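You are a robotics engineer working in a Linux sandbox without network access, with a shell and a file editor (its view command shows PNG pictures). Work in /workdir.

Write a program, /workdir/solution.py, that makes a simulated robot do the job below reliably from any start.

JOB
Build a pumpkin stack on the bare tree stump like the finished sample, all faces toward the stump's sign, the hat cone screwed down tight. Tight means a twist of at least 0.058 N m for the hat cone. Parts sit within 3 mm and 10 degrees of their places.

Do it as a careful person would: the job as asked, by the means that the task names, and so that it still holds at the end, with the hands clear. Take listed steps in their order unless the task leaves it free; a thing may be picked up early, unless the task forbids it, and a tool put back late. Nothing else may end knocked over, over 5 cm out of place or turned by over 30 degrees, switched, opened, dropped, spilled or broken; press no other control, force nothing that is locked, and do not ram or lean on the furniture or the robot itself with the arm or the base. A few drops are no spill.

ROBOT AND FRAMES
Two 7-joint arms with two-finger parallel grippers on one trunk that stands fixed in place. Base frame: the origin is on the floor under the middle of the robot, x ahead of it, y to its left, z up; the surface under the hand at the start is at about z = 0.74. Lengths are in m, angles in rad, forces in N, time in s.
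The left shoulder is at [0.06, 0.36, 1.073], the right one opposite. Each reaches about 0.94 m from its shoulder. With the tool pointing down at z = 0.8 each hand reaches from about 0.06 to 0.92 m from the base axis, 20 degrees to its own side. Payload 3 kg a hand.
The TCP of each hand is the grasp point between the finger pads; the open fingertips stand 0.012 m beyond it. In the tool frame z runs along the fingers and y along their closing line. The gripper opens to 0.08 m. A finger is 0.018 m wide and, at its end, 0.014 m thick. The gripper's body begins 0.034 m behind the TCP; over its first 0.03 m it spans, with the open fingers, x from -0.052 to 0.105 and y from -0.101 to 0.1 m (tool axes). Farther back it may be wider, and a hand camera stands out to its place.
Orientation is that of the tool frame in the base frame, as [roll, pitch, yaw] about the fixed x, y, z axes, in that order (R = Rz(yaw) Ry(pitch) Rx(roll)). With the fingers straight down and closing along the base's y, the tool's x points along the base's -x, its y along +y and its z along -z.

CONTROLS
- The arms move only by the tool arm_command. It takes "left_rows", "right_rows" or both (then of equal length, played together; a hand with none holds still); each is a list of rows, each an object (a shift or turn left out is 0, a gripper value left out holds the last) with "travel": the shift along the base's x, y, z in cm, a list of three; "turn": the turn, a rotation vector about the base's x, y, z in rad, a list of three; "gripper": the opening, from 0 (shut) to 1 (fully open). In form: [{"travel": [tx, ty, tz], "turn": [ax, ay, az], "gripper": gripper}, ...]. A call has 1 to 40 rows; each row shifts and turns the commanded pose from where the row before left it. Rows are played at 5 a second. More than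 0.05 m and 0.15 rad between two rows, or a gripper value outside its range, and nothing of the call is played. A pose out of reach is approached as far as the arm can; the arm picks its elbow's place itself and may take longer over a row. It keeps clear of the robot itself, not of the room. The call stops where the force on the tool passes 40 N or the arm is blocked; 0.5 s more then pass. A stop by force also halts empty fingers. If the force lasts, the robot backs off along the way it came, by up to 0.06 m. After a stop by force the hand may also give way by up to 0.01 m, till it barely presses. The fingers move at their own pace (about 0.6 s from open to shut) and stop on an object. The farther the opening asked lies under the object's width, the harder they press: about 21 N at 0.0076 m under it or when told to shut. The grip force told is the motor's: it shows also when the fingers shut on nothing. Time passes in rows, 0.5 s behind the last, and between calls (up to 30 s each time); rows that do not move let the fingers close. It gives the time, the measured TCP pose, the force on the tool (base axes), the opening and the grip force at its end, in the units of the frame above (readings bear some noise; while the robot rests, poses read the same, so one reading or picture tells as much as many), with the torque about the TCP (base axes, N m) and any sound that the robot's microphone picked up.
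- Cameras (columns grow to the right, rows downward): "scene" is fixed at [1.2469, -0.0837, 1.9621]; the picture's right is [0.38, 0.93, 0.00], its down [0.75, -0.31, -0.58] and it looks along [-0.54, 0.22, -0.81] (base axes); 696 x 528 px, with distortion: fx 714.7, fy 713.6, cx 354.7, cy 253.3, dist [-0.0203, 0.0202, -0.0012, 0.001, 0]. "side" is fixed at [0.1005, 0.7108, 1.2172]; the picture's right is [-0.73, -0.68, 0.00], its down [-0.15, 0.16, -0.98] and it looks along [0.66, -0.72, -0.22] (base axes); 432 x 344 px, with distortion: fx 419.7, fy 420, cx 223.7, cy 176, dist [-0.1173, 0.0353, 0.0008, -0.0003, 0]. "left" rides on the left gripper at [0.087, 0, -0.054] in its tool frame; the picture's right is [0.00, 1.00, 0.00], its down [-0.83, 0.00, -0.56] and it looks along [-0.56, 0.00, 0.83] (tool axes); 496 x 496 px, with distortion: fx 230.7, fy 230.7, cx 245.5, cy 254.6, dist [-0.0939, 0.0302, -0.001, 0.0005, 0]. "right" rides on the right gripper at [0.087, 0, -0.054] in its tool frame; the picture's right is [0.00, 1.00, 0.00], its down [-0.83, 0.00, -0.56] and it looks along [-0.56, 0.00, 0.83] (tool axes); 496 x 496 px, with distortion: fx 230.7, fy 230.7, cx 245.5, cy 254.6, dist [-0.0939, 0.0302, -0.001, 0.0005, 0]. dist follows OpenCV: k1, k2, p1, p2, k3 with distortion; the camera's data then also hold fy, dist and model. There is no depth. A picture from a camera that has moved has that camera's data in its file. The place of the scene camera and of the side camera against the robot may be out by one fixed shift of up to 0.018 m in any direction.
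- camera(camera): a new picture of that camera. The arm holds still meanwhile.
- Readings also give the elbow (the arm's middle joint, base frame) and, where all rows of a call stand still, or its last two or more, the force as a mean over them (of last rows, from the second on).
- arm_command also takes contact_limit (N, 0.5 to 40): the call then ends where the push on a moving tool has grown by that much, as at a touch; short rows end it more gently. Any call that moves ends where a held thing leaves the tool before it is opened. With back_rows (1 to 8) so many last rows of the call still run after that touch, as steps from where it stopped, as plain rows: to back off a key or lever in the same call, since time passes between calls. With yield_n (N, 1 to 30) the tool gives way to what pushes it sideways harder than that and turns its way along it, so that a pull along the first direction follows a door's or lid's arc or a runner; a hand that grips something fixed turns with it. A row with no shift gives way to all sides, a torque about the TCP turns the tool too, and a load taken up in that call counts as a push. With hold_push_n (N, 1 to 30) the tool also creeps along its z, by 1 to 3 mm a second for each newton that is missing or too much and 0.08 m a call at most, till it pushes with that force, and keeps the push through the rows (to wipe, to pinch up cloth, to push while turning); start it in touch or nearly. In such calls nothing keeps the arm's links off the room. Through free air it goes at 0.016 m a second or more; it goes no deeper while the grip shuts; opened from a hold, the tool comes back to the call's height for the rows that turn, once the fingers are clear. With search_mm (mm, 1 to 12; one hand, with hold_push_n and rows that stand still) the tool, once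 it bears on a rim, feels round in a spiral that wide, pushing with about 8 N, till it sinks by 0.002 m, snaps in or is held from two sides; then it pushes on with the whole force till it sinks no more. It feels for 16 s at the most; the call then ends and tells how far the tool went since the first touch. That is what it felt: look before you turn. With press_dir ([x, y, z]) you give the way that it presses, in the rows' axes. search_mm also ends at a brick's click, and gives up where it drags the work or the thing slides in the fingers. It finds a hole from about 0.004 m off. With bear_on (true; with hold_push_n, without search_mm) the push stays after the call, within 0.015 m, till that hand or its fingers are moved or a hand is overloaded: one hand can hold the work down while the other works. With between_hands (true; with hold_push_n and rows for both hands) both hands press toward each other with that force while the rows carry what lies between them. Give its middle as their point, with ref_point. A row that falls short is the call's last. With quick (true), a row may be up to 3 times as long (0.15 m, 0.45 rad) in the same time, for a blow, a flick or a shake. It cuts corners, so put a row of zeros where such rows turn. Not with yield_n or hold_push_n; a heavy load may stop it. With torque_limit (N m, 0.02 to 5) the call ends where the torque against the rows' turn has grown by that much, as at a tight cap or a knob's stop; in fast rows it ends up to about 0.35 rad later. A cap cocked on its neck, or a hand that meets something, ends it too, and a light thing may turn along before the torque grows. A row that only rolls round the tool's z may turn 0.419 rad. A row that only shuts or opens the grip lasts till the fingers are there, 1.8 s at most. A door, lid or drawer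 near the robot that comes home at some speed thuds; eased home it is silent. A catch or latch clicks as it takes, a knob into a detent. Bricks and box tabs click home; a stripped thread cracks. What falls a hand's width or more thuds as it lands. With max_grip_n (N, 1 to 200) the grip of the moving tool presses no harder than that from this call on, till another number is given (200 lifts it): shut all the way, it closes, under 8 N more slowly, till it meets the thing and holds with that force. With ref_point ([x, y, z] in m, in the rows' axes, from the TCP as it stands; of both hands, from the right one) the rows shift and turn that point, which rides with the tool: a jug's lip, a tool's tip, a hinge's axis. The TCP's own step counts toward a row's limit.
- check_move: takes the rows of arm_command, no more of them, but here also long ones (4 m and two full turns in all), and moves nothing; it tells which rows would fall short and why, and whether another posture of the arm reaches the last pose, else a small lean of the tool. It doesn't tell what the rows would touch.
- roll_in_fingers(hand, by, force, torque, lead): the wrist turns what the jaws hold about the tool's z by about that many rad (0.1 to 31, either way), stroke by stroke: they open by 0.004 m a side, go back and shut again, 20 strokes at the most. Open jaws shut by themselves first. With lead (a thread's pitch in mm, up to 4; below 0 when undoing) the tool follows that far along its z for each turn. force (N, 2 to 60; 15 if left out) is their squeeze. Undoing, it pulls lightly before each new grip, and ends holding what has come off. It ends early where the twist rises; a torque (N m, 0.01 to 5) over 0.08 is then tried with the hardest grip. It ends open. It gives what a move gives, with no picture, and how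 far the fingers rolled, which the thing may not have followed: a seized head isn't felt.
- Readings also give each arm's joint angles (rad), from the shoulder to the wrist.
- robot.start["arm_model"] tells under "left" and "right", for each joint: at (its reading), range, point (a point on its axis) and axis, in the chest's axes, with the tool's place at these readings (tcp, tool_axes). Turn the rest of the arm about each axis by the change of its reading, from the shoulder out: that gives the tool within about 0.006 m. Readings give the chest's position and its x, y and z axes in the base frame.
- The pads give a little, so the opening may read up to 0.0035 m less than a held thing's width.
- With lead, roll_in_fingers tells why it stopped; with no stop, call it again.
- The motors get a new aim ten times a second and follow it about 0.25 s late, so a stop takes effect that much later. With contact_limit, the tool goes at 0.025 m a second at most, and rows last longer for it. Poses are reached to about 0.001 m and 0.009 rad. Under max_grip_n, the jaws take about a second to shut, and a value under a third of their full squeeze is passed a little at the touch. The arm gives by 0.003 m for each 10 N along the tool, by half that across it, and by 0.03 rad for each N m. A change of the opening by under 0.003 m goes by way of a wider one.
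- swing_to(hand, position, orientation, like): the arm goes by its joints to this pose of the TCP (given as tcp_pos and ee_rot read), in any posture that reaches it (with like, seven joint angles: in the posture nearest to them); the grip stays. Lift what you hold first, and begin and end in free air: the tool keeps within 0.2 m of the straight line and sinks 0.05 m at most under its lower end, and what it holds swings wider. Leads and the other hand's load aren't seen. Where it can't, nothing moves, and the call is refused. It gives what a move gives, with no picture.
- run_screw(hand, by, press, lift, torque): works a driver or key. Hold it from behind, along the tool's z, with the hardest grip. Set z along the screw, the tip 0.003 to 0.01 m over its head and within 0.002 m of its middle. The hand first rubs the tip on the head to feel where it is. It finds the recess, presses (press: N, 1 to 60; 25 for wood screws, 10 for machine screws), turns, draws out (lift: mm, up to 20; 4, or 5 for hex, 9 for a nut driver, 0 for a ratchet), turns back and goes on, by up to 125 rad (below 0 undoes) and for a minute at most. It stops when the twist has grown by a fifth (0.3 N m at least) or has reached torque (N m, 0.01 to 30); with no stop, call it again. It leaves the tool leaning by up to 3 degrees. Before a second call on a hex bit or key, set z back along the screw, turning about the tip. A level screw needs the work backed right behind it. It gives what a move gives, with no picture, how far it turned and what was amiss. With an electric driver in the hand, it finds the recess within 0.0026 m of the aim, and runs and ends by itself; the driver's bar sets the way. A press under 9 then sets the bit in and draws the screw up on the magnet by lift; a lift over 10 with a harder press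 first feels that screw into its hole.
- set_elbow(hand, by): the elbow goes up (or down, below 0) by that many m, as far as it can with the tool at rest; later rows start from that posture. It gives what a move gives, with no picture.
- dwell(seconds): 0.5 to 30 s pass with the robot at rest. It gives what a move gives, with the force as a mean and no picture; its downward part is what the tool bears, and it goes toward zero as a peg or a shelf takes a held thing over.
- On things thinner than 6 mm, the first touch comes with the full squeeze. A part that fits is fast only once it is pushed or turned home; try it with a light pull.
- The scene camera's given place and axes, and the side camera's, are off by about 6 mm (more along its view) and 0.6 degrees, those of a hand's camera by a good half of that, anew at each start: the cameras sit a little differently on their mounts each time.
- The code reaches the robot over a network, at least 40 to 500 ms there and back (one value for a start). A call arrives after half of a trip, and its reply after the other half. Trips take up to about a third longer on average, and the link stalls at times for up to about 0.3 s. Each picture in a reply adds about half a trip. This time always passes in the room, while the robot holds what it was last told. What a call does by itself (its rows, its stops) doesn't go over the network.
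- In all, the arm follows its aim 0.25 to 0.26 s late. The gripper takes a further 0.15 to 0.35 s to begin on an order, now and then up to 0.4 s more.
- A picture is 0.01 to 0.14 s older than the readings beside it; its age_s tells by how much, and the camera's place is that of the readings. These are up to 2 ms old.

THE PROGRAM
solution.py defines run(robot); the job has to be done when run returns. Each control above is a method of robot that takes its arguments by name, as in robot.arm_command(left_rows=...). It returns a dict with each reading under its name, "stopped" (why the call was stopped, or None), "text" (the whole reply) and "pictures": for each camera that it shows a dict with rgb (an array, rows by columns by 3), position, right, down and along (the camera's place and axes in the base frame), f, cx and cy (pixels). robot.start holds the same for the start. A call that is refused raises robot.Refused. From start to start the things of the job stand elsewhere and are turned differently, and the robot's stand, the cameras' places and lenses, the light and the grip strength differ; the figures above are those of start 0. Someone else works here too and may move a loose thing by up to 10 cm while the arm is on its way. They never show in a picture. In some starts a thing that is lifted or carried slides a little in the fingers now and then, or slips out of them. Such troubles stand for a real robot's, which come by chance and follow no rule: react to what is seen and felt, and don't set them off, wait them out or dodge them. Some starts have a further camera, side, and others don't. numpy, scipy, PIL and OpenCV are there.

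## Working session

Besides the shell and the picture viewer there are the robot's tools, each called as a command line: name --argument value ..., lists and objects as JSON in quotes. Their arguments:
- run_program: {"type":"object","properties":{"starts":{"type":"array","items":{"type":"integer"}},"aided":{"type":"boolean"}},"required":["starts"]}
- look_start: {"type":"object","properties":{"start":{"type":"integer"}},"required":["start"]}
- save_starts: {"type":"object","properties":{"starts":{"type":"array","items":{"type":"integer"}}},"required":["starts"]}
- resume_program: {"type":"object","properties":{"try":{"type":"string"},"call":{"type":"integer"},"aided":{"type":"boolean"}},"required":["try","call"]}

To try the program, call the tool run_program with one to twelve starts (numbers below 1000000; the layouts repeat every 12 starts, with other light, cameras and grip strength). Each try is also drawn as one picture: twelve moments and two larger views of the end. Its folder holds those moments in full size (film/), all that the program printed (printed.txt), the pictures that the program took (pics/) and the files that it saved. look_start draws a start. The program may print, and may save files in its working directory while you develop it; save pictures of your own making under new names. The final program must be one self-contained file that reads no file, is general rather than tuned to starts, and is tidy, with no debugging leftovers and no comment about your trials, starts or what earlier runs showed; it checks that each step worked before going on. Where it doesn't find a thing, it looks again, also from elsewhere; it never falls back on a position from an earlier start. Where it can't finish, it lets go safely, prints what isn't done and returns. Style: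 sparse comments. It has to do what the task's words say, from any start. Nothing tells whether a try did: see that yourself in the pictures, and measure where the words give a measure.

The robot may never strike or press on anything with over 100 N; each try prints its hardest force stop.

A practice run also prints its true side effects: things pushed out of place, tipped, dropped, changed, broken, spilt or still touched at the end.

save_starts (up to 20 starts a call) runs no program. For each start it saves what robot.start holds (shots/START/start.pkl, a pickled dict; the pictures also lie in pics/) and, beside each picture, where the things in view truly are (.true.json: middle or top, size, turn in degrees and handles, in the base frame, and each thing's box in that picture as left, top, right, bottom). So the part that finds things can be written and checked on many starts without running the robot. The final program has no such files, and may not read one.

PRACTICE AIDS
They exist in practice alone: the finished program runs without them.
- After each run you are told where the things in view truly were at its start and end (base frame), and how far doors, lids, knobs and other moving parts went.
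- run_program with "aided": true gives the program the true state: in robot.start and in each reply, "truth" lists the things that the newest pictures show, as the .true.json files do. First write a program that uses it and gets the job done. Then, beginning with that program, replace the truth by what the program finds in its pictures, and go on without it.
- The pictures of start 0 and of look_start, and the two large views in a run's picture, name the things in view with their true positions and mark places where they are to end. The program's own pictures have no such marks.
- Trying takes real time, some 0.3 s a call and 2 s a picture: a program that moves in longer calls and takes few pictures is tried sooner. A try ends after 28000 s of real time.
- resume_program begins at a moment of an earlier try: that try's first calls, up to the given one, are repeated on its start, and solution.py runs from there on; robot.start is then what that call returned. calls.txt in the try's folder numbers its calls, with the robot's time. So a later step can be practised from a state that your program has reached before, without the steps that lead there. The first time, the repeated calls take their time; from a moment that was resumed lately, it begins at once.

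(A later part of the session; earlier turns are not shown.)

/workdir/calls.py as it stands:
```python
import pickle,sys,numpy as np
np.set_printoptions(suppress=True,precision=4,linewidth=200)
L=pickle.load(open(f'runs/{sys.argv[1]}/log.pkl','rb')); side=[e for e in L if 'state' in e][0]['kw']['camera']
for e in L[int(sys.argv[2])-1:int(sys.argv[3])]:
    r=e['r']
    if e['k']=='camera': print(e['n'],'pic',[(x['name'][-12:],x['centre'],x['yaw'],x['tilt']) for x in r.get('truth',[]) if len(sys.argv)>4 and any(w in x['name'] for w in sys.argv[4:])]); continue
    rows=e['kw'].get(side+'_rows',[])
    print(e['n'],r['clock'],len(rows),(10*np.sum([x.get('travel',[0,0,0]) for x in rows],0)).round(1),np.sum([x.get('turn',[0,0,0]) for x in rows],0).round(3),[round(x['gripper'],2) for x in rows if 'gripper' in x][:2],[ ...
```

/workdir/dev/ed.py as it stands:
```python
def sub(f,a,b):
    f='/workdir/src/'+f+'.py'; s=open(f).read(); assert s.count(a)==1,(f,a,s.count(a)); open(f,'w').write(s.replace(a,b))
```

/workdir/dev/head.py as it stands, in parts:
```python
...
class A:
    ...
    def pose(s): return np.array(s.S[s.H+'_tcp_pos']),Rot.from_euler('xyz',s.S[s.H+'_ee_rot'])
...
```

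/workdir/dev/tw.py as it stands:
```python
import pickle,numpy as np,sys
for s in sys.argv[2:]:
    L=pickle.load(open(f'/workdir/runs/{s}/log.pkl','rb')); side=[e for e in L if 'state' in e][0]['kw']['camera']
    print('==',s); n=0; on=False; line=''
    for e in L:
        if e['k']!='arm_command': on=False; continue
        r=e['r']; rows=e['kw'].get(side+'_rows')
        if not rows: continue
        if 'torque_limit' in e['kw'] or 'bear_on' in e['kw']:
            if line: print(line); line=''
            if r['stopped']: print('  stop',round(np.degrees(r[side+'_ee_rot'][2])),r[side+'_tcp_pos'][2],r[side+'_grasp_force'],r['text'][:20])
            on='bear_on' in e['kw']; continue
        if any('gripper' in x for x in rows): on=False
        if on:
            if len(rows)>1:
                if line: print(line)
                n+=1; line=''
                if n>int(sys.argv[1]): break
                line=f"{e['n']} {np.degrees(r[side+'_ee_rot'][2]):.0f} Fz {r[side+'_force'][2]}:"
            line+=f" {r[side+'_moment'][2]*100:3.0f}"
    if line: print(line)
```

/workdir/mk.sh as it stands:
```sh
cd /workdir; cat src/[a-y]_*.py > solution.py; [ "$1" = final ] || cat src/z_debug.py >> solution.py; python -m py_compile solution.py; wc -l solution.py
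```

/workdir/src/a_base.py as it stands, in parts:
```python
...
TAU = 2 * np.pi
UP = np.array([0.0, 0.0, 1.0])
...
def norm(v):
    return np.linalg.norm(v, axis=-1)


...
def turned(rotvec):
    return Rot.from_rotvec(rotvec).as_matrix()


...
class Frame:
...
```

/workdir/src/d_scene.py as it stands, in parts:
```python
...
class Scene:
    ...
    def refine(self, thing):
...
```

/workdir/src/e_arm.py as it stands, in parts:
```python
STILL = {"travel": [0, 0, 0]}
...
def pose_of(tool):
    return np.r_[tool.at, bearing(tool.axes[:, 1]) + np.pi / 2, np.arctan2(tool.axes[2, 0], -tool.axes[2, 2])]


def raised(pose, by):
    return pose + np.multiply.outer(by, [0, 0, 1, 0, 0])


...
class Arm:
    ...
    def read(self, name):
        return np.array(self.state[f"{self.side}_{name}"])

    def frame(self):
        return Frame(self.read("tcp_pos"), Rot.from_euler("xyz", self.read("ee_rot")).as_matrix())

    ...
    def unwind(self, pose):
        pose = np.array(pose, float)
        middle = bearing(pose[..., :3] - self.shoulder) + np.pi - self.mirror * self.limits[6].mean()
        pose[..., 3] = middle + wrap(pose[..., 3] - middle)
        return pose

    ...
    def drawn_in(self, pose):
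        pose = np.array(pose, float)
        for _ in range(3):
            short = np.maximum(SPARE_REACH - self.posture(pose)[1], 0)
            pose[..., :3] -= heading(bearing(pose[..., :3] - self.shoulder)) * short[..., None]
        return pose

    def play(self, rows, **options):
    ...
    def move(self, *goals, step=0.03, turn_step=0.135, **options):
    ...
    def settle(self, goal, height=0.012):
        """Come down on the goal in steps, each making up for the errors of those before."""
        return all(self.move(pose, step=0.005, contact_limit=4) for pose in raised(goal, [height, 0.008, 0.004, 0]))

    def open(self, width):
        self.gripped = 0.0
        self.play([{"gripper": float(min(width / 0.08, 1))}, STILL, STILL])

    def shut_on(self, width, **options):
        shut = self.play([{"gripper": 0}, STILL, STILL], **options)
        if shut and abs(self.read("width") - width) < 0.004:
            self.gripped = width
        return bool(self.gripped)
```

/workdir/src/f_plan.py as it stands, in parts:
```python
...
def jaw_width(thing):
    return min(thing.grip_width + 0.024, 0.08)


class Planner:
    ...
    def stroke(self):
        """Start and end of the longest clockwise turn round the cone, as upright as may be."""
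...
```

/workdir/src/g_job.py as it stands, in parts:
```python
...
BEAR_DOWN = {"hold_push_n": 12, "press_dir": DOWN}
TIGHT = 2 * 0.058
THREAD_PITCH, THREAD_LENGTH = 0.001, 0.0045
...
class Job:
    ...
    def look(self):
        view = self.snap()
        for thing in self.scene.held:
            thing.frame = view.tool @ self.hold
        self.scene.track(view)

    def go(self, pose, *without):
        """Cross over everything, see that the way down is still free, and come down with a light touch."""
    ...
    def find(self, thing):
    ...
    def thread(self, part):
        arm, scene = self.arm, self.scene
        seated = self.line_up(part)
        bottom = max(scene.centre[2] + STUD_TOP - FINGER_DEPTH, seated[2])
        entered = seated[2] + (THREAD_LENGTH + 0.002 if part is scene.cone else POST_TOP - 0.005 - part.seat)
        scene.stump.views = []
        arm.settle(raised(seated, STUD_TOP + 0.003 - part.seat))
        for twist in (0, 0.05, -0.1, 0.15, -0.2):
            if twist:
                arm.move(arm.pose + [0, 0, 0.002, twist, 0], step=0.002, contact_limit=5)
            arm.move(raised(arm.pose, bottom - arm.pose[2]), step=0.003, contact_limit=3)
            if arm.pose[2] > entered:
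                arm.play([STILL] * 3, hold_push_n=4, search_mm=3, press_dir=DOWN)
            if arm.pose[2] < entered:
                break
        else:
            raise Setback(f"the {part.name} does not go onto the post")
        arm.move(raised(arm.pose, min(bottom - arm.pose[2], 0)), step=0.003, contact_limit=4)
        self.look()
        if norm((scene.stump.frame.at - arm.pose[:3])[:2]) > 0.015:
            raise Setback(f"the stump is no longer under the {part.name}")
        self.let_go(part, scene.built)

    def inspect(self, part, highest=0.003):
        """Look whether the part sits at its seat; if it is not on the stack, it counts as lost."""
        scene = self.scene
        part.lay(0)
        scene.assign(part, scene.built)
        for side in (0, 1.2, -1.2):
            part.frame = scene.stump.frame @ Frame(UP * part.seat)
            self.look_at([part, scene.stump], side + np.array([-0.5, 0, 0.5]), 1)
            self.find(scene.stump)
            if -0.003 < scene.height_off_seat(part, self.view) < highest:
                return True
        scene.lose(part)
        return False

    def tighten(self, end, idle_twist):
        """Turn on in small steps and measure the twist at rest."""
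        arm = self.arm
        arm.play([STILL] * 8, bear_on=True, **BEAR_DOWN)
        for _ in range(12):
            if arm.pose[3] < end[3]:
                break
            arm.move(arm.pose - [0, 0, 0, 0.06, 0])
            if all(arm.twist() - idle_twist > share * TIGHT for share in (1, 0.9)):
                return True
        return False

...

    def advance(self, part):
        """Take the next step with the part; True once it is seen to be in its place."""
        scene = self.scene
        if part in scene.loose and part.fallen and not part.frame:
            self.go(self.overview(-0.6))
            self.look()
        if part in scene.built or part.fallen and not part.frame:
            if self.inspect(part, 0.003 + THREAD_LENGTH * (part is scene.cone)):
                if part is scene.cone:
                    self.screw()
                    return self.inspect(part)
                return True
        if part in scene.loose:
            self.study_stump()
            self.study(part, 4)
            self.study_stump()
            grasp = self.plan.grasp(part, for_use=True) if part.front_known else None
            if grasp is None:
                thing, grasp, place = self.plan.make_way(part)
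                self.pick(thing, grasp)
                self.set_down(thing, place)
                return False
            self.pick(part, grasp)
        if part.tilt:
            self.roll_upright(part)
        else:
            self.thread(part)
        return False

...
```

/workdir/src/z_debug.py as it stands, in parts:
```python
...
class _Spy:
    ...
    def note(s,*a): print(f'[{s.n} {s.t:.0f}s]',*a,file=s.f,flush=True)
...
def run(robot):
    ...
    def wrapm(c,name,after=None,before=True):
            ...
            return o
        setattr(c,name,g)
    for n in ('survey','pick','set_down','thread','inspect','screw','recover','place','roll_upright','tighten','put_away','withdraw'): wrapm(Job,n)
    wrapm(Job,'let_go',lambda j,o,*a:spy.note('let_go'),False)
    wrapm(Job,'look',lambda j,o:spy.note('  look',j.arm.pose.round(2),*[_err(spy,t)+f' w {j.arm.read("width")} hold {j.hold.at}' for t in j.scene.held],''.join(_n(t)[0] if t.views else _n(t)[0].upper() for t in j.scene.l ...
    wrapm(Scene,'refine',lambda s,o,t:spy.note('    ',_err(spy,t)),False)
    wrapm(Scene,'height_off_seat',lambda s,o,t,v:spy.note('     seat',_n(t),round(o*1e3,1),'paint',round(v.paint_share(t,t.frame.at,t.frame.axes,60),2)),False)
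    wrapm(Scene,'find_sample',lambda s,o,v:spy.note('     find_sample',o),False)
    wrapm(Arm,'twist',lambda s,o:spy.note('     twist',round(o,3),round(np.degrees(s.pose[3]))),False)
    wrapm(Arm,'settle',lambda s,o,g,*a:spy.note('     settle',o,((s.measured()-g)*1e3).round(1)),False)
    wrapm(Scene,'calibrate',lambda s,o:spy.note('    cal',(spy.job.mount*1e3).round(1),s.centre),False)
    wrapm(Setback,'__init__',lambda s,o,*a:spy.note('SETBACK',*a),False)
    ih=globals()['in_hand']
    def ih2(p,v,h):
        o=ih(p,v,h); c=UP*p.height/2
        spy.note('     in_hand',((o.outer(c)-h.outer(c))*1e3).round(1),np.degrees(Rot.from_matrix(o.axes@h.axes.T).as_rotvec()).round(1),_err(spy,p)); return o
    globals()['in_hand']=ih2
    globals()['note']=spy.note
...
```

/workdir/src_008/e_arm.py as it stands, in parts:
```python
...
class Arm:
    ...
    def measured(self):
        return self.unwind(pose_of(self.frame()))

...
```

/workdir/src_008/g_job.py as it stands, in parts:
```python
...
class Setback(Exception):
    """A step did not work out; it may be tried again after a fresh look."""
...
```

```bash
cd /workdir && python dev/tw.py 24 012_start32; python calls.py 012_start32 183 193; python calls.py 012_start32 233 238
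```

```text
== 012_start32
  stop 140 1.0463 36.7 clock: 600.0
left_tc
264 137 Fz 12.2:   3   1  -1   1  -1  -1   3
271 134 Fz 11.1:  11   3   3   3   4   1   4
278 130 Fz 12.5:  11   7   3   2   4  -1   2
285 127 Fz 12.3:  16   4   3   2   4   5   4
292 124 Fz 11.7:  12   6   8  11  10   8   1
299 120 Fz 11.6:  21  10   9   3   1   5   7
306 117 Fz 10.2:  22  15  11   8   6   4   5
313 114 Fz 10.1:  28  20  14  13   4   2   4
320 110 Fz 10.8:  16  11  11   8   7   5  11
327 106 Fz 10.0:  29  19  12   7   8   7   6
334 103 Fz 11.2:  32  21  12   8   8   6   9
  stop -125 1.0469 36.4 clock: 686.7
left_tc
350 -128 Fz 12.2:  20  17  10  11  13   3   2
357 -132 Fz 10.3:  15  12   1   9   5  15   1
364 -135 Fz 11.9:  22   9  16   9   4   6   4
371 -139 Fz 10.5:  12  11   8   6   5  -4   4
378 -142 Fz 10.9:  23  19  11  11   5   2   2
385 -145 Fz 10.7:  12  11   2   2   2   4   2
392 -149 Fz 11.9:  22  16   7  10   4  10   4
399 -152 Fz 10.3:  19  34  12   1   6  -3   1
406 -156 Fz 9.3:  12  11   6   6   6  -2   8
413 -159 Fz 9.6:  35  25  22  17   9   8   7   6   7   6   7   4   8
426 -163 Fz 9.5:  26  19  12  11   6  10   7   5   4   4   4   5   4
439 -166 Fz 10.2:  27  16  17  12   8   6   2
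  stop -167 1.0449 36.6 clock: 776.8
left_tc
448 -170 Fz 12.4:  27  15  11  12   7   7   6
183 425.6 2 [ 0.7 -0.3 -4.3] [-0.002  0.001  0.   ] [] ['contac'] [0.8505, 0.2727, 1.0492] [3.135, 0.274, -2.096] 0.052 [-0.1, 0.2, 0.6] 0.01 
184 427.5 3 [0 0 0] [0 0 0] [0] [] [0.8502, 0.2725, 1.0499] [3.142, 0.271, -2.095] 0.0281 [1.2, -1.5, 0.3] 0.0 
185 431.8 18 [0. 0. 0.] [-0.001 -0.004 -2.357] [] ['torque', 'hold_p', 'press_'] [0.8504, 0.2736, 1.0493] [3.133, 0.284, 1.831] 0.0281 [2.6, -1.6, 11.1] 0.0 
186 433.7 3 [0 0 0] [0 0 0] [0.65] [] [0.8504, 0.2737, 1.0494] [3.133, 0.284, 1.831] 0.0519 [0.3, -0.4, 0.5] 0.01 
187 438.1 19 [ 0.2 -1.   9. ] [-0.002  0.011  2.355] [] [] [0.8503, 0.2718, 1.05] [-3.133, 0.278, -2.094] 0.0519 [-0.5, -0.7, -0.6] -0.01 
188 439.6 4 [ 0.3  0.8 11.9] [0.006 0.006 0.002] [] ['contac'] [0.8509, 0.2727, 1.0617] [3.138, 0.274, -2.098] 0.0519 [0.6, -0.7, -0.8] 0.01 
189 440.7 2 [-0.2 -0.  -3.8] [ 0.004 -0.002  0.002] [] ['contac'] [0.8505, 0.2737, 1.0577] [3.139, 0.279, -2.091] 0.0519 [0.3, 0.1, 0.3] 0.0 
190 441.8 2 [ 0.1 -0.7 -3.8] [ 0.001 -0.    -0.003] [] ['contac'] [0.8503, 0.2725, 1.0538] [3.139, 0.279, -2.091] 0.0519 [0.0, 0.2, -0.2] 0.02 
191 442.9 2 [ 0.2  0.1 -3.9] [ 0.001 -0.    -0.003] [] ['contac'] [0.8511, 0.2729, 1.0503] [3.139, 0.279, -2.091] 0.0519 [0.1, -0.1, 0.5] -0.02 
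192 444.6 3 [0 0 0] [0 0 0] [0] [] [0.8508, 0.2731, 1.0502] [3.142, 0.279, -2.098] 0.0273 [-1.1, 0.7, 0.4] 0.02 
193 448.8 18 [0. 0. 0.] [ 0.001  0.004 -2.352] [] ['torque', 'hold_p', 'press_'] [0.8509, 0.2727, 1.0494] [3.131, 0.283, 1.831] 0.0273 [-1.1, -1.6, 12.6] -0.02 
233 535.9 18 [0. 0. 0.] [-0.    -0.001 -2.36 ] [] ['torque', 'hold_p', 'press_'] [0.8504, 0.2728, 1.0465] [3.131, 0.283, 1.831] 0.027 [-1.9, -0.2, 11.3] -0.02 
234 538.0 3 [0 0 0] [0 0 0] [0.65] [] [0.8504, 0.2728, 1.0465] [3.131, 0.283, 1.831] 0.0521 [0.7, 0.1, 0.3] 0.0 
235 542.5 19 [ 0.2 -0.2 11.8] [-0.002  0.012  2.355] [] [] [0.8502, 0.2722, 1.0506] [-3.133, 0.278, -2.096] 0.0521 [-0.3, 0.0, -0.2] 0.02 
236 543.6 2 [0.  0.  1.4] [0. 0. 0.] [] ['contac'] [0.8503, 0.2723, 1.0515] [-3.133, 0.277, -2.098] 0.0521 [0.3, 0.0, -0.4] -0.03 
237 545.3 3 [0 0 0] [0 0 0] [0] [] [0.8505, 0.2722, 1.0514] [-3.135, 0.277, -2.098] 0.0276 [-0.3, 0.7, -0.1] 0.02 
238 549.6 18 [0. 0. 0.] [ 0.004  0.005 -2.35 ] [] ['torque', 'hold_p', 'press_'] [0.8504, 0.273, 1.0506] [3.136, 0.284, 1.84] 0.0276 [3.0, 0.9, 12.5] -0.01 
```

```bash
cd /workdir/dev && python - <<'E'
from ed import *
s=open('/workdir/src/e_arm.py').read().rstrip('\n')
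s+='''

    def twist(self, angle):
        """Turn clockwise about the vertical and return the moment that resists."""
        self.aim = Frame(self.aim.at, turned(-angle * UP) @ self.aim.axes)
        self.play([{"turn": [0, 0, -angle]}, STILL])
        return self.read("moment")[2]


'''
open('/workdir/src/e_arm.py','w').write(s)
s=open('/workdir/src/g_job.py').read()
a=s.index('    def tighten('); b=s.index('    def advance(')
s=s[:a]+'''    def tighten(self, end):
        """Turn on in small steps, since a fast turn overstates the twist."""
        arm, twists = self.arm, [0] * 5
        arm.play([STILL] * 8, bear_on=True, **BEAR_DOWN)
        while np.mean(twists[-5:]) < TIGHT and arm.pose[3] > end[3] and len(twists) < 45:
            twists.append(arm.twist(0.02))
        return np.mean(twists[-5:]) >= TIGHT

    def turn_cone(self, end):
        arm = self.arm
        for _ in range(4):
            if arm.pose[3] < end[3] or arm.move(np.r_[arm.pose[:3], end[3:]], torque_limit=TIGHT, **BEAR_DOWN):
                break
            if self.tighten(end):
                return True
        return False

    def screw(self):
        arm, stump, cone = self.arm, self.scene.stump, self.scene.cone
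        planned = self.plan.stroke()
        arm.open(jaw_width(cone))
        self.go(arm.drawn_in(raised(planned[0], 0.05)), stump)
        self.look()
        self.find(stump)
        shift = stump.frame.at[:2] - planned[0, :2]
        if norm(shift) > 0.01 or norm(arm.pose[3:] - planned[0, 3:]) > 0.05:
            raise Setback("the stump is not where it was")
        start, end = planned + [*shift, THREAD_LENGTH + 0.0005, 0, 0]
        stump.views = []
        for sunk in np.arange(0, 1.8 * THREAD_LENGTH, THREAD_PITCH * (start[3] - end[3]) / TAU):
            if not arm.settle(raised(start, -min(sunk, THREAD_LENGTH - 0.001))) and arm.pose[2] > start[2] + 0.004:
                raise Setback("the hand met something at the hat cone")
            if not arm.shut_on(cone.grip_width):
                raise Setback("the fingers missed the hat cone")
            tight = self.turn_cone(end)
            arm.open(jaw_width(cone))
            arm.move(raised(arm.pose, 0.018))
            if tight:
                return
            arm.move(np.r_[arm.pose[:3], start[3:]])
        raise Setback("the hat cone does not tighten")

'''+s[b:]
s=s.replace("if -0.003 < scene.height_off_seat","if -0.008 < scene.height_off_seat")
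open('/workdir/src/g_job.py','w').write(s)
sub('z_debug',"""wrapm(Arm,'twist',lambda s,o:spy.note('     twist',round(o,3),round(np.degrees(s.pose[3]))),False)""","""wrapm(Arm,'twist',lambda s,o,a:print(f'{o*100:.0f}',end=' ',file=spy.f),False)""")
sub('z_debug',"s.measured()-g","s.unwind(pose_of(s.frame()))-g")
sub('g_job','''        if norm((scene.stump.frame.at - arm.pose[:3])[:2]) > 0.015:
            raise Setback(f"the stump is no longer under the {part.name}")''','''        if scene.stump.views:
            scene.refine(scene.stump)
        if norm((scene.stump.frame.at - arm.pose[:3])[:2]) > 0.02:
            raise Setback(f"the stump is no longer under the {part.name}")''')
E
cd .. && grep -B3 "] let_go" runs/012_*/notes.txt | grep look | sed -E 's/.*start([0-9]+).*\] (\w+) err.*\] ?(\w*)$/\1 \2 \3/' | tr '\n' ';'
```

```text
24 orange s;24 green s;24 purple s;24 brim s;24 cone s;25 orange s;25 green s;25 purple s;25 brim s;25 cone s;26 orange s;26 green s;26 purple s;26 brim s;26 cone s;27 orange s;27 green s;27 purple s;27 brim s;27 cone s;28 orange s;28 green s;28 purple s;28 brim s;28 cone s;29 orange s;29 green s;29 purple s;29 brim s;29 cone s;30 orange s;30 green s;30 purple s;30 brim s;30 cone s;31 orange s;31 green s;31 purple s;31 brim s;31 cone s;32 orange s;32 green s;32 purple s;32 brim s;32 cone s;33 orange s;33 green s;33 purple s;33 brim s;33 cone s;34 orange s;34 green s;34 purple s;34 brim s;34 cone s;35 orange s;35 green s;35 purple s;35 brim s;35 cone s;
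```

```bash
cd /workdir/dev && python - <<'E'
from ed import *
sub('g_job','''        if scene.stump.views:
            scene.refine(scene.stump)
        if norm((scene.stump.frame.at - arm.pose[:3])[:2]) > 0.02:''','''        if not scene.stump.views or norm((scene.stump.frame.at - arm.pose[:3])[:2]) > 0.025:''')
E
cd .. && bash mk.sh && cp -r src src_013 && python -m pyflakes solution.py 2>&1 | head; cat > res.py <<'E'
import pickle,sys,glob,re,numpy as np
for d in sorted(glob.glob(f'/workdir/runs/{sys.argv[1]}_*'),key=lambda d:int(d.split('start')[1])):
    N=open(d+'/notes.txt').read()
    print(d.split('/')[-1],'search',N.count('search_mm'),'seat',re.findall(r'seat \w+ (\S+)',N),'tighten',N.count('] tighten'),'set_down',re.findall(r'set_down (\w+)',N),re.findall(r'\[(\d+) \S+ SETBACK (.{0,40})',N),'CRASH' if 'Trace' in N else '')
    for m in re.findall(r'\n((?:-?\d+ )+)\[',N): print('    ',m)
E
```

```text
1400 solution.py
python3.13: No module named pyflakes
```

run_program --starts '[36,37,38,39,40,41,42,43,44,45,46,47]' --aided true

```text
start 36: the program ran to its end; ended at 172 s after 72 calls; force stops 0; side effects: none; picture: runs/013_start36/film.png
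truly, at the start (base frame, m): bare tree stump middle [0.744, 0.213, 0.959], turned -123.0 degrees; large pumpkin head middle [0.902, 0.217, 0.9], turned -137.0 degrees; middle pumpkin head middle [0.673, 0.132, 0.897], turned 96.0 degrees; small pumpkin head middle [0.65, 0.343, 0.894], turned -156.0 degrees; hat brim middle [0.589, 0.278, 0.887], turned -142.0 degrees; hat cone middle [0.822, 0.123, 0.905], turned 122.0 degrees; notebook middle [0.449, 0.59, 0.886], turned 135.0 degrees
truly, at the end (base frame, m): bare tree stump middle [0.729, 0.244, 0.959], turned -123.0 degrees; large pumpkin head middle [0.944, 0.273, 0.9], turned -137.0 degrees; middle pumpkin head middle [0.673, 0.132, 0.897], turned 96.0 degrees; small pumpkin head middle [0.65, 0.343, 0.894], turned -156.0 degrees; hat brim middle [0.589, 0.278, 0.887], turned -142.0 degrees; hat cone middle [0.822, 0.123, 0.905], turned 122.0 degrees; finished sample stack middle [0.799, 0.41, 0.979], turned -45.0 degrees
truly, parts that move: top white drawer tower drawer slides from 0 (shut) to 304 (open) mm: 0 at the start, 0 to 0 on the way, 0 at the end
Setback: the orange pumpkin is not where it was.
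Setback: the orange pumpkin cannot be reached.
Setback: the orange pumpkin cannot be reached.
Setback: the orange pumpkin cannot be reached.
Setback: the orange pumpkin cannot be reached.
Setback: the orange pumpkin cannot be reached.
Setback: the orange pumpkin cannot be reached.
Setback: the orange pumpkin cannot be reached.
Setback: the orange pumpkin cannot be reached.
Setback: the orange pumpkin cannot be reached.
Setback: the orange pumpkin cannot be reached.
Setback: the orange pumpkin cannot be reached.
Setback: the orange pumpkin cannot be reached.
Not done: orange pumpkin, green pumpkin, purple pumpkin, hat brim, hat cone (the orange pumpkin could not be put in its place).
t 172 calls 72 cpu 50

start 37: the program ran to its end; ended at 587 s after 241 calls; force stops 0; side effects: none; picture: runs/013_start37/film.png
truly, at the start (base frame, m): bare tree stump middle [0.737, 0.268, 0.959], turned -47.0 degrees; large pumpkin head middle [0.658, 0.344, 0.9], turned -113.0 degrees; middle pumpkin head middle [0.783, 0.113, 0.897], turned 137.0 degrees; small pumpkin head middle [0.729, 0.057, 0.894], turned -132.0 degrees; hat brim middle [0.633, 0.191, 0.887], turned -12.0 degrees; hat cone middle [0.884, 0.297, 0.905], turned -84.0 degrees; notebook middle [0.449, 0.59, 0.886], turned 135.0 degrees
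truly, at the end (base frame, m): bare tree stump middle [0.711, 0.264, 0.959], turned -45.0 degrees; large pumpkin head middle [0.711, 0.264, 0.93], turned -45.0 degrees; middle pumpkin head middle [0.711, 0.264, 0.967], turned -45.0 degrees; small pumpkin head middle [0.711, 0.264, 0.998], turned -45.0 degrees; hat brim middle [0.71, 0.264, 1.02], turned 45.0 degrees; hat cone middle [0.711, 0.264, 1.052], turned -119.0 degrees; finished sample stack middle [0.799, 0.41, 0.979], turned -45.0 degrees
truly, parts that move: top white drawer tower drawer slides from 0 (shut) to 304 (open) mm: 0 at the start, 0 to 0 on the way, 0 at the end; top drawer slides from 0 (shut) to 304 (open) mm: 0 at the start, 0 to 0 on the way, 0 at the end; second white drawer tower drawer slides from 0 (shut) to 304 (open) mm: 0 at the start, 0 to 0 on the way, 0 at the end
t 587 calls 241 cpu 17

start 38: the program ran to its end; ended at 138 s after 68 calls; force stops 0; side effects: none; picture: runs/013_start38/film.png
truly, at the start (base frame, m): bare tree stump middle [0.481, -0.368, 0.959], turned -122.0 degrees; large pumpkin head middle [0.592, -0.215, 0.9], turned 106.0 degrees; middle pumpkin head middle [0.464, -0.477, 0.897], turned -180.0 degrees; small pumpkin head middle [0.659, -0.393, 0.894], turned 174.0 degrees; hat brim middle [0.467, -0.215, 0.887], turned 146.0 degrees; hat cone middle [0.552, -0.475, 0.905], turned -179.0 degrees; notebook middle [0.585, 0.1, 0.886], turned 90.0 degrees; finished sample stack middle [0.705, -0.275, 0.979], turned -90.0 degrees
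truly, at the end (base frame, m): bare tree stump middle [0.481, -0.368, 0.959], turned -122.0 degrees; large pumpkin head middle [0.592, -0.231, 0.908], turned 144.0 degrees; middle pumpkin head middle [0.464, -0.477, 0.897], turned -180.0 degrees; small pumpkin head middle [0.659, -0.393, 0.894], turned 174.0 degrees; hat brim middle [0.467, -0.215, 0.887], turned 146.0 degrees; hat cone middle [0.552, -0.475, 0.905], turned -179.0 degrees; finished sample stack middle [0.705, -0.275, 0.979], turned -90.0 degrees
truly, parts that move: top drawer slides from 0 (shut) to 304 (open) mm: 0 at the start, 0 to 0 on the way, 0 at the end; top white drawer tower drawer slides from 0 (shut) to 304 (open) mm: 0 at the start, 0 to 0 on the way, 0 at the end; second white drawer tower drawer slides from 0 (shut) to 304 (open) mm: 0 at the start, 0 to 0 on the way, 0 at the end
Setback: the fingers have lost their hold.
Setback: the orange pumpkin cannot be reached.
Setback: the orange pumpkin cannot be reached.
Setback: the orange pumpkin cannot be reached.
Setback: the orange pumpkin cannot be reached.
Setback: the orange pumpkin cannot be reached.
Setback: the orange pumpkin cannot be reached.
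Setback: the orange pumpkin cannot be reached.
Setback: the orange pumpkin cannot be reached.
Setback: the orange pumpkin cannot be reached.
Setback: the orange pumpkin cannot be reached.
Setback: the orange pumpkin cannot be reached.
Setback: the orange pumpkin cannot be reached.
Setback: the orange pumpkin cannot be reached.
Not done: orange pumpkin, green pumpkin, purple pumpkin, hat brim, hat cone (the orange pumpkin could not be put in its place).
t 138 calls 68 cpu 18

start 39: the program ran to its end; ended at 489 s after 213 calls; force stops 0; side effects: none; picture: runs/013_start39/film.png
truly, at the start (base frame, m): bare tree stump middle [0.565, -0.363, 0.959], turned -82.0 degrees; large pumpkin head middle [0.572, -0.22, 0.9], turned -88.0 degrees; middle pumpkin head middle [0.653, -0.257, 0.897], turned 139.0 degrees; small pumpkin head middle [0.466, -0.392, 0.894], turned -125.0 degrees; hat brim middle [0.557, -0.477, 0.887], turned -175.0 degrees; hat cone middle [0.7, -0.415, 0.905], turned -19.0 degrees; notebook middle [0.635, 0.1, 0.886], turned 90.0 degrees; finished sample stack middle [0.755, -0.275, 0.979], turned -90.0 degrees
truly, at the end (base frame, m): bare tree stump middle [0.569, -0.362, 0.959], turned -81.0 degrees; large pumpkin head middle [0.569, -0.362, 0.93], turned -81.0 degrees; middle pumpkin head middle [0.568, -0.362, 0.967], turned -82.0 degrees; small pumpkin head middle [0.568, -0.362, 0.998], turned -82.0 degrees; hat brim middle [0.568, -0.362, 1.02], turned -172.0 degrees; hat cone middle [0.569, -0.362, 1.052], turned -31.0 degrees; finished sample stack middle [0.755, -0.275, 0.979], turned -90.0 degrees
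truly, parts that move: top white drawer tower drawer slides from 0 (shut) to 304 (open) mm: 0 at the start, 0 to 0 on the way, 0 at the end; top drawer slides from 0 (shut) to 304 (open) mm: 0 at the start, 0 to 0 on the way, 0 at the end; second white drawer tower drawer slides from 0 (shut) to 304 (open) mm: 0 at the start, 0 to 0 on the way, 0 at the end
t 489 calls 213 cpu 18

start 40: the program ran to its end; ended at 626 s after 237 calls; force stops 0; side effects: none; picture: runs/013_start40/film.png
truly, at the start (base frame, m): bare tree stump middle [0.638, 0.159, 0.959], turned -128.0 degrees; large pumpkin head middle [0.636, 0.362, 0.9], turned -135.0 degrees; middle pumpkin head middle [0.734, 0.044, 0.897], turned 38.0 degrees; small pumpkin head middle [0.83, 0.145, 0.894], turned -35.0 degrees; hat brim middle [0.716, 0.258, 0.887], turned -142.0 degrees; hat cone middle [0.903, 0.235, 0.905], turned 37.0 degrees; finished sample stack middle [0.764, 0.375, 0.979], turned -45.0 degrees; notebook middle [0.414, 0.555, 0.886], turned 135.0 degrees
truly, at the end (base frame, m): bare tree stump middle [0.639, 0.158, 0.959], turned -128.0 degrees; large pumpkin head middle [0.639, 0.158, 0.93], turned -129.0 degrees; middle pumpkin head middle [0.639, 0.158, 0.967], turned -129.0 degrees; small pumpkin head middle [0.639, 0.158, 0.998], turned -129.0 degrees; hat brim middle [0.639, 0.158, 1.02], turned -129.0 degrees; hat cone middle [0.639, 0.158, 1.052], turned 6.0 degrees; finished sample stack middle [0.764, 0.375, 0.979], turned -45.0 degrees
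truly, parts that move: top drawer slides from 0 (shut) to 304 (open) mm: 0 at the start, 0 to 0 on the way, 0 at the end; top white drawer tower drawer slides from 0 (shut) to 304 (open) mm: 0 at the start, 0 to 0 on the way, 0 at the end; second white drawer tower drawer slides from 0 (shut) to 304 (open) mm: 0 at the start, 0 to 0 on the way, 0 at the end
Setback: the hand met something at the hat brim.
t 625 calls 237 cpu 20

start 41: the program ran to its end; ended at 505 s after 222 calls; force stops 0; side effects: none; picture: runs/013_start41/film.png
truly, at the start (base frame, m): bare tree stump middle [0.541, -0.319, 0.959], turned -81.0 degrees; large pumpkin head middle [0.577, -0.17, 0.9], turned -65.0 degrees; middle pumpkin head middle [0.45, -0.433, 0.897], turned -32.0 degrees; small pumpkin head middle [0.451, -0.171, 0.894], turned 180.0 degrees; hat brim middle [0.57, -0.428, 0.887], turned -72.0 degrees; hat cone middle [0.443, -0.231, 0.905], turned -36.0 degrees; notebook middle [0.585, 0.15, 0.886], turned 90.0 degrees; finished sample stack middle [0.705, -0.225, 0.979], turned -90.0 degrees
truly, at the end (base frame, m): bare tree stump middle [0.54, -0.321, 0.959], turned -63.0 degrees; large pumpkin head middle [0.539, -0.321, 0.93], turned -61.0 degrees; middle pumpkin head middle [0.54, -0.321, 0.967], turned -63.0 degrees; small pumpkin head middle [0.54, -0.321, 0.998], turned -64.0 degrees; hat brim middle [0.539, -0.321, 1.02], turned -64.0 degrees; hat cone middle [0.54, -0.321, 1.052], turned -29.0 degrees; finished sample stack middle [0.705, -0.225, 0.979], turned -90.0 degrees
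truly, parts that move: top white drawer tower drawer slides from 0 (shut) to 304 (open) mm: 0 at the start, 0 to 0 on the way, 0 at the end; top drawer slides from 0 (shut) to 304 (open) mm: 0 at the start, 0 to 0 on the way, 0 at the end; second white drawer tower drawer slides from 0 (shut) to 304 (open) mm: 0 at the start, 0 to 0 on the way, 0 at the end
Setback: the green pumpkin is not where it was.
t 505 calls 222 cpu 20

start 42: the program ran to its end; ended at 527 s after 240 calls; force stops 0; side effects: none; picture: runs/013_start42/film.png
truly, at the start (base frame, m): bare tree stump middle [0.629, 0.159, 0.959], turned -99.0 degrees; large pumpkin head middle [0.836, 0.228, 0.9], turned -173.0 degrees; middle pumpkin head middle [0.668, 0.369, 0.897], turned -135.0 degrees; small pumpkin head middle [0.704, 0.268, 0.894], turned 20.0 degrees; hat brim middle [0.782, 0.112, 0.887], turned 104.0 degrees; hat cone middle [0.922, 0.301, 0.905], turned 116.0 degrees; notebook middle [0.449, 0.59, 0.886], turned 135.0 degrees; finished sample stack middle [0.799, 0.41, 0.979], turned -45.0 degrees
truly, at the end (base frame, m): bare tree stump middle [0.635, 0.162, 0.959], turned -106.0 degrees; large pumpkin head middle [0.635, 0.162, 0.93], turned -106.0 degrees; middle pumpkin head middle [0.635, 0.162, 0.967], turned -106.0 degrees; small pumpkin head middle [0.635, 0.162, 0.998], turned -106.0 degrees; hat brim middle [0.635, 0.161, 1.02], turned 74.0 degrees; hat cone middle [0.635, 0.162, 1.052], turned 75.0 degrees; finished sample stack middle [0.799, 0.41, 0.979], turned -45.0 degrees
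truly, parts that move: top white drawer tower drawer slides from 0 (shut) to 304 (open) mm: 0 at the start, 0 to 0 on the way, 0 at the end; second white drawer tower drawer slides from 0 (shut) to 304 (open) mm: 0 at the start, 0 to 0 on the way, 0 at the end; top drawer slides from 0 (shut) to 304 (open) mm: 0 at the start, 0 to 0 on the way, 0 at the end
Setback: the orange pumpkin is not where it was.
t 527 calls 240 cpu 20

start 43: the program ran to its end; ended at 521 s after 234 calls; force stops 0; side effects: none; picture: runs/013_start43/film.png
truly, at the start (base frame, m): bare tree stump middle [0.646, 0.158, 0.959], turned 87.0 degrees; large pumpkin head middle [0.566, 0.267, 0.9], turned 89.0 degrees; middle pumpkin head middle [0.776, 0.102, 0.897], turned -24.0 degrees; small pumpkin head middle [0.753, 0.21, 0.894], turned 62.0 degrees; hat brim middle [0.83, 0.271, 0.887], turned -51.0 degrees; hat cone middle [0.918, 0.249, 0.905], turned -28.0 degrees; notebook middle [0.414, 0.555, 0.886], turned 135.0 degrees; finished sample stack middle [0.764, 0.375, 0.979], turned -45.0 degrees
truly, at the end (base frame, m): bare tree stump middle [0.632, 0.141, 0.959], turned 88.0 degrees; large pumpkin head middle [0.632, 0.141, 0.93], turned 88.0 degrees; middle pumpkin head middle [0.632, 0.141, 0.967], turned 88.0 degrees; small pumpkin head middle [0.632, 0.141, 0.998], turned 87.0 degrees; hat brim middle [0.632, 0.141, 1.02], turned -93.0 degrees; hat cone middle [0.632, 0.141, 1.052], turned -49.0 degrees; finished sample stack middle [0.764, 0.375, 0.979], turned -45.0 degrees
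truly, parts that move: top white drawer tower drawer slides from 0 (shut) to 304 (open) mm: 0 at the start, 0 to 0 on the way, 0 at the end; top drawer slides from 0 (shut) to 304 (open) mm: 0 at the start, 0 to 0 on the way, 0 at the end; second white drawer tower drawer slides from 0 (shut) to 304 (open) mm: 0 at the start, 0 to 0 on the way, 0 at the end
t 521 calls 234 cpu 20

start 44: the program ran to its end; ended at 517 s after 266 calls; force stops 0; side effects: none; picture: runs/013_start44/film.png
truly, at the start (base frame, m): bare tree stump middle [0.851, 0.274, 0.959], turned -22.0 degrees; large pumpkin head middle [0.649, 0.371, 0.9], turned -42.0 degrees; middle pumpkin head middle [0.648, 0.269, 0.897], turned -53.0 degrees; small pumpkin head middle [0.595, 0.317, 0.894], turned -29.0 degrees; hat brim middle [0.789, 0.173, 0.887], turned -136.0 degrees; hat cone middle [0.716, 0.394, 0.905], turned 126.0 degrees; notebook middle [0.484, 0.626, 0.886], turned 135.0 degrees
truly, at the end (base frame, m): bare tree stump middle [0.852, 0.275, 0.959], turned -21.0 degrees; large pumpkin head middle [0.852, 0.275, 0.93], turned -21.0 degrees; middle pumpkin head middle [0.852, 0.275, 0.967], turned -21.0 degrees; small pumpkin head middle [0.852, 0.275, 0.998], turned -22.0 degrees; hat brim middle [0.852, 0.274, 1.02], turned 158.0 degrees; hat cone middle [0.852, 0.275, 1.052], turned 59.0 degrees; finished sample stack middle [0.834, 0.445, 0.979], turned -45.0 degrees
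truly, parts that move: top white drawer tower drawer slides from 0 (shut) to 304 (open) mm: 0 at the start, 0 to 0 on the way, 0 at the end; top drawer slides from 0 (shut) to 304 (open) mm: 0 at the start, 0 to 0 on the way, 0 at the end; second white drawer tower drawer slides from 0 (shut) to 304 (open) mm: 0 at the start, 0 to 0 on the way, 0 at the end
t 517 calls 266 cpu 14

start 45: the program ran to its end; ended at 596 s after 251 calls; force stops 0; side effects: none; picture: runs/013_start45/film.png
truly, at the start (base frame, m): bare tree stump middle [0.746, 0.257, 0.959], turned -48.0 degrees; large pumpkin head middle [0.65, 0.349, 0.9], turned -126.0 degrees; middle pumpkin head middle [0.727, 0.115, 0.897], turned 108.0 degrees; small pumpkin head middle [0.585, 0.263, 0.894], turned -100.0 degrees; hat brim middle [0.879, 0.319, 0.887], turned -125.0 degrees; hat cone middle [0.809, 0.175, 0.905], turned 46.0 degrees; finished sample stack middle [0.764, 0.445, 0.979], turned -45.0 degrees; notebook middle [0.414, 0.626, 0.886], turned 135.0 degrees
truly, at the end (base frame, m): bare tree stump middle [0.716, 0.273, 0.959], turned -41.0 degrees; large pumpkin head middle [0.716, 0.273, 0.93], turned -39.0 degrees; middle pumpkin head middle [0.716, 0.273, 0.967], turned -42.0 degrees; small pumpkin head middle [0.716, 0.274, 0.998], turned -39.0 degrees; hat brim middle [0.716, 0.274, 1.02], turned -132.0 degrees; hat cone middle [0.716, 0.273, 1.052], turned 14.0 degrees; finished sample stack middle [0.764, 0.445, 0.979], turned -45.0 degrees
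truly, parts that move: top white drawer tower drawer slides from 0 (shut) to 304 (open) mm: 0 at the start, 0 to 0 on the way, 0 at the end; top drawer slides from 0 (shut) to 304 (open) mm: 0 at the start, 0 to 0 on the way, 0 at the end; second white drawer tower drawer slides from 0 (shut) to 304 (open) mm: 0 at the start, 0 to 0 on the way, 0 at the end
Setback: the fingers have lost their hold.
t 596 calls 251 cpu 25

start 46: the program ran to its end; ended at 1230 s after 369 calls; force stops 0; side effects: none; picture: runs/013_start46/film.png
truly, at the start (base frame, m): bare tree stump middle [0.529, -0.333, 0.959], turned 82.0 degrees; large pumpkin head middle [0.567, -0.219, 0.9], turned -48.0 degrees; middle pumpkin head middle [0.655, -0.32, 0.897], turned 172.0 degrees; small pumpkin head middle [0.46, -0.225, 0.894], turned 168.0 degrees; hat brim middle [0.674, -0.437, 0.887], turned 85.0 degrees; hat cone middle [0.658, -0.253, 0.905], turned 5.0 degrees; finished sample stack middle [0.755, -0.225, 0.979], turned -90.0 degrees; notebook middle [0.635, 0.15, 0.886], turned 90.0 degrees
truly, at the end (base frame, m): bare tree stump middle [0.527, -0.332, 0.959], turned 119.0 degrees; large pumpkin head middle [0.527, -0.332, 0.93], turned 119.0 degrees; middle pumpkin head middle [0.527, -0.332, 0.967], turned -151.0 degrees; small pumpkin head middle [0.527, -0.332, 0.998], turned 118.0 degrees; hat brim middle [0.527, -0.332, 1.02], turned 118.0 degrees; hat cone middle [0.527, -0.332, 1.052], turned -18.0 degrees; finished sample stack middle [0.755, -0.225, 0.979], turned -90.0 degrees
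truly, parts that move: top white drawer tower drawer slides from 0 (shut) to 304 (open) mm: 0 at the start, 0 to 0 on the way, 0 at the end; top drawer slides from 0 (shut) to 304 (open) mm: 0 at the start, 0 to 0 on the way, 0 at the end; second white drawer tower drawer slides from 0 (shut) to 304 (open) mm: 0 at the start, 0 to 0 on the way, 0 at the end
Setback: the green pumpkin is not where it was.
Setback: the green pumpkin lies otherwise than it seemed.
Setback: the green pumpkin does not go onto the post.
Setback: the green pumpkin does not go onto the post.
Setback: the green pumpkin does not go onto the post.
Setback: the green pumpkin does not go onto the post.
Setback: the green pumpkin does not go onto the post.
t 1230 calls 369 cpu 25

start 47: the program ran to its end; ended at 577 s after 249 calls; force stops 0; side effects: none; picture: runs/013_start47/film.png
truly, at the start (base frame, m): bare tree stump middle [0.514, -0.337, 0.959], turned 91.0 degrees; large pumpkin head middle [0.433, -0.206, 0.9], turned 30.0 degrees; middle pumpkin head middle [0.554, -0.237, 0.897], turned -172.0 degrees; small pumpkin head middle [0.689, -0.399, 0.894], turned 30.0 degrees; hat brim middle [0.496, -0.436, 0.887], turned -2.0 degrees; hat cone middle [0.424, -0.279, 0.905], turned 7.0 degrees; notebook middle [0.585, 0.15, 0.886], turned 90.0 degrees; finished sample stack middle [0.705, -0.225, 0.979], turned -90.0 degrees
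truly, at the end (base frame, m): bare tree stump middle [0.515, -0.338, 0.959], turned 97.0 degrees; large pumpkin head middle [0.515, -0.338, 0.93], turned 97.0 degrees; middle pumpkin head middle [0.515, -0.338, 0.967], turned 97.0 degrees; small pumpkin head middle [0.515, -0.338, 0.998], turned 97.0 degrees; hat brim middle [0.516, -0.338, 1.02], turned 7.0 degrees; hat cone middle [0.515, -0.338, 1.052], turned -1.0 degrees; finished sample stack middle [0.705, -0.225, 0.979], turned -90.0 degrees
truly, parts that move: top white drawer tower drawer slides from 0 (shut) to 304 (open) mm: 0 at the start, 0 to 0 on the way, 0 at the end; top drawer slides from 0 (shut) to 304 (open) mm: 0 at the start, 0 to 0 on the way, 0 at the end; second white drawer tower drawer slides from 0 (shut) to 304 (open) mm: 0 at the start, 0 to 0 on the way, 0 at the end
Setback: the orange pumpkin lies otherwise than it seemed.
Setback: the hat cone is not where it was.
t 577 calls 249 cpu 27
```

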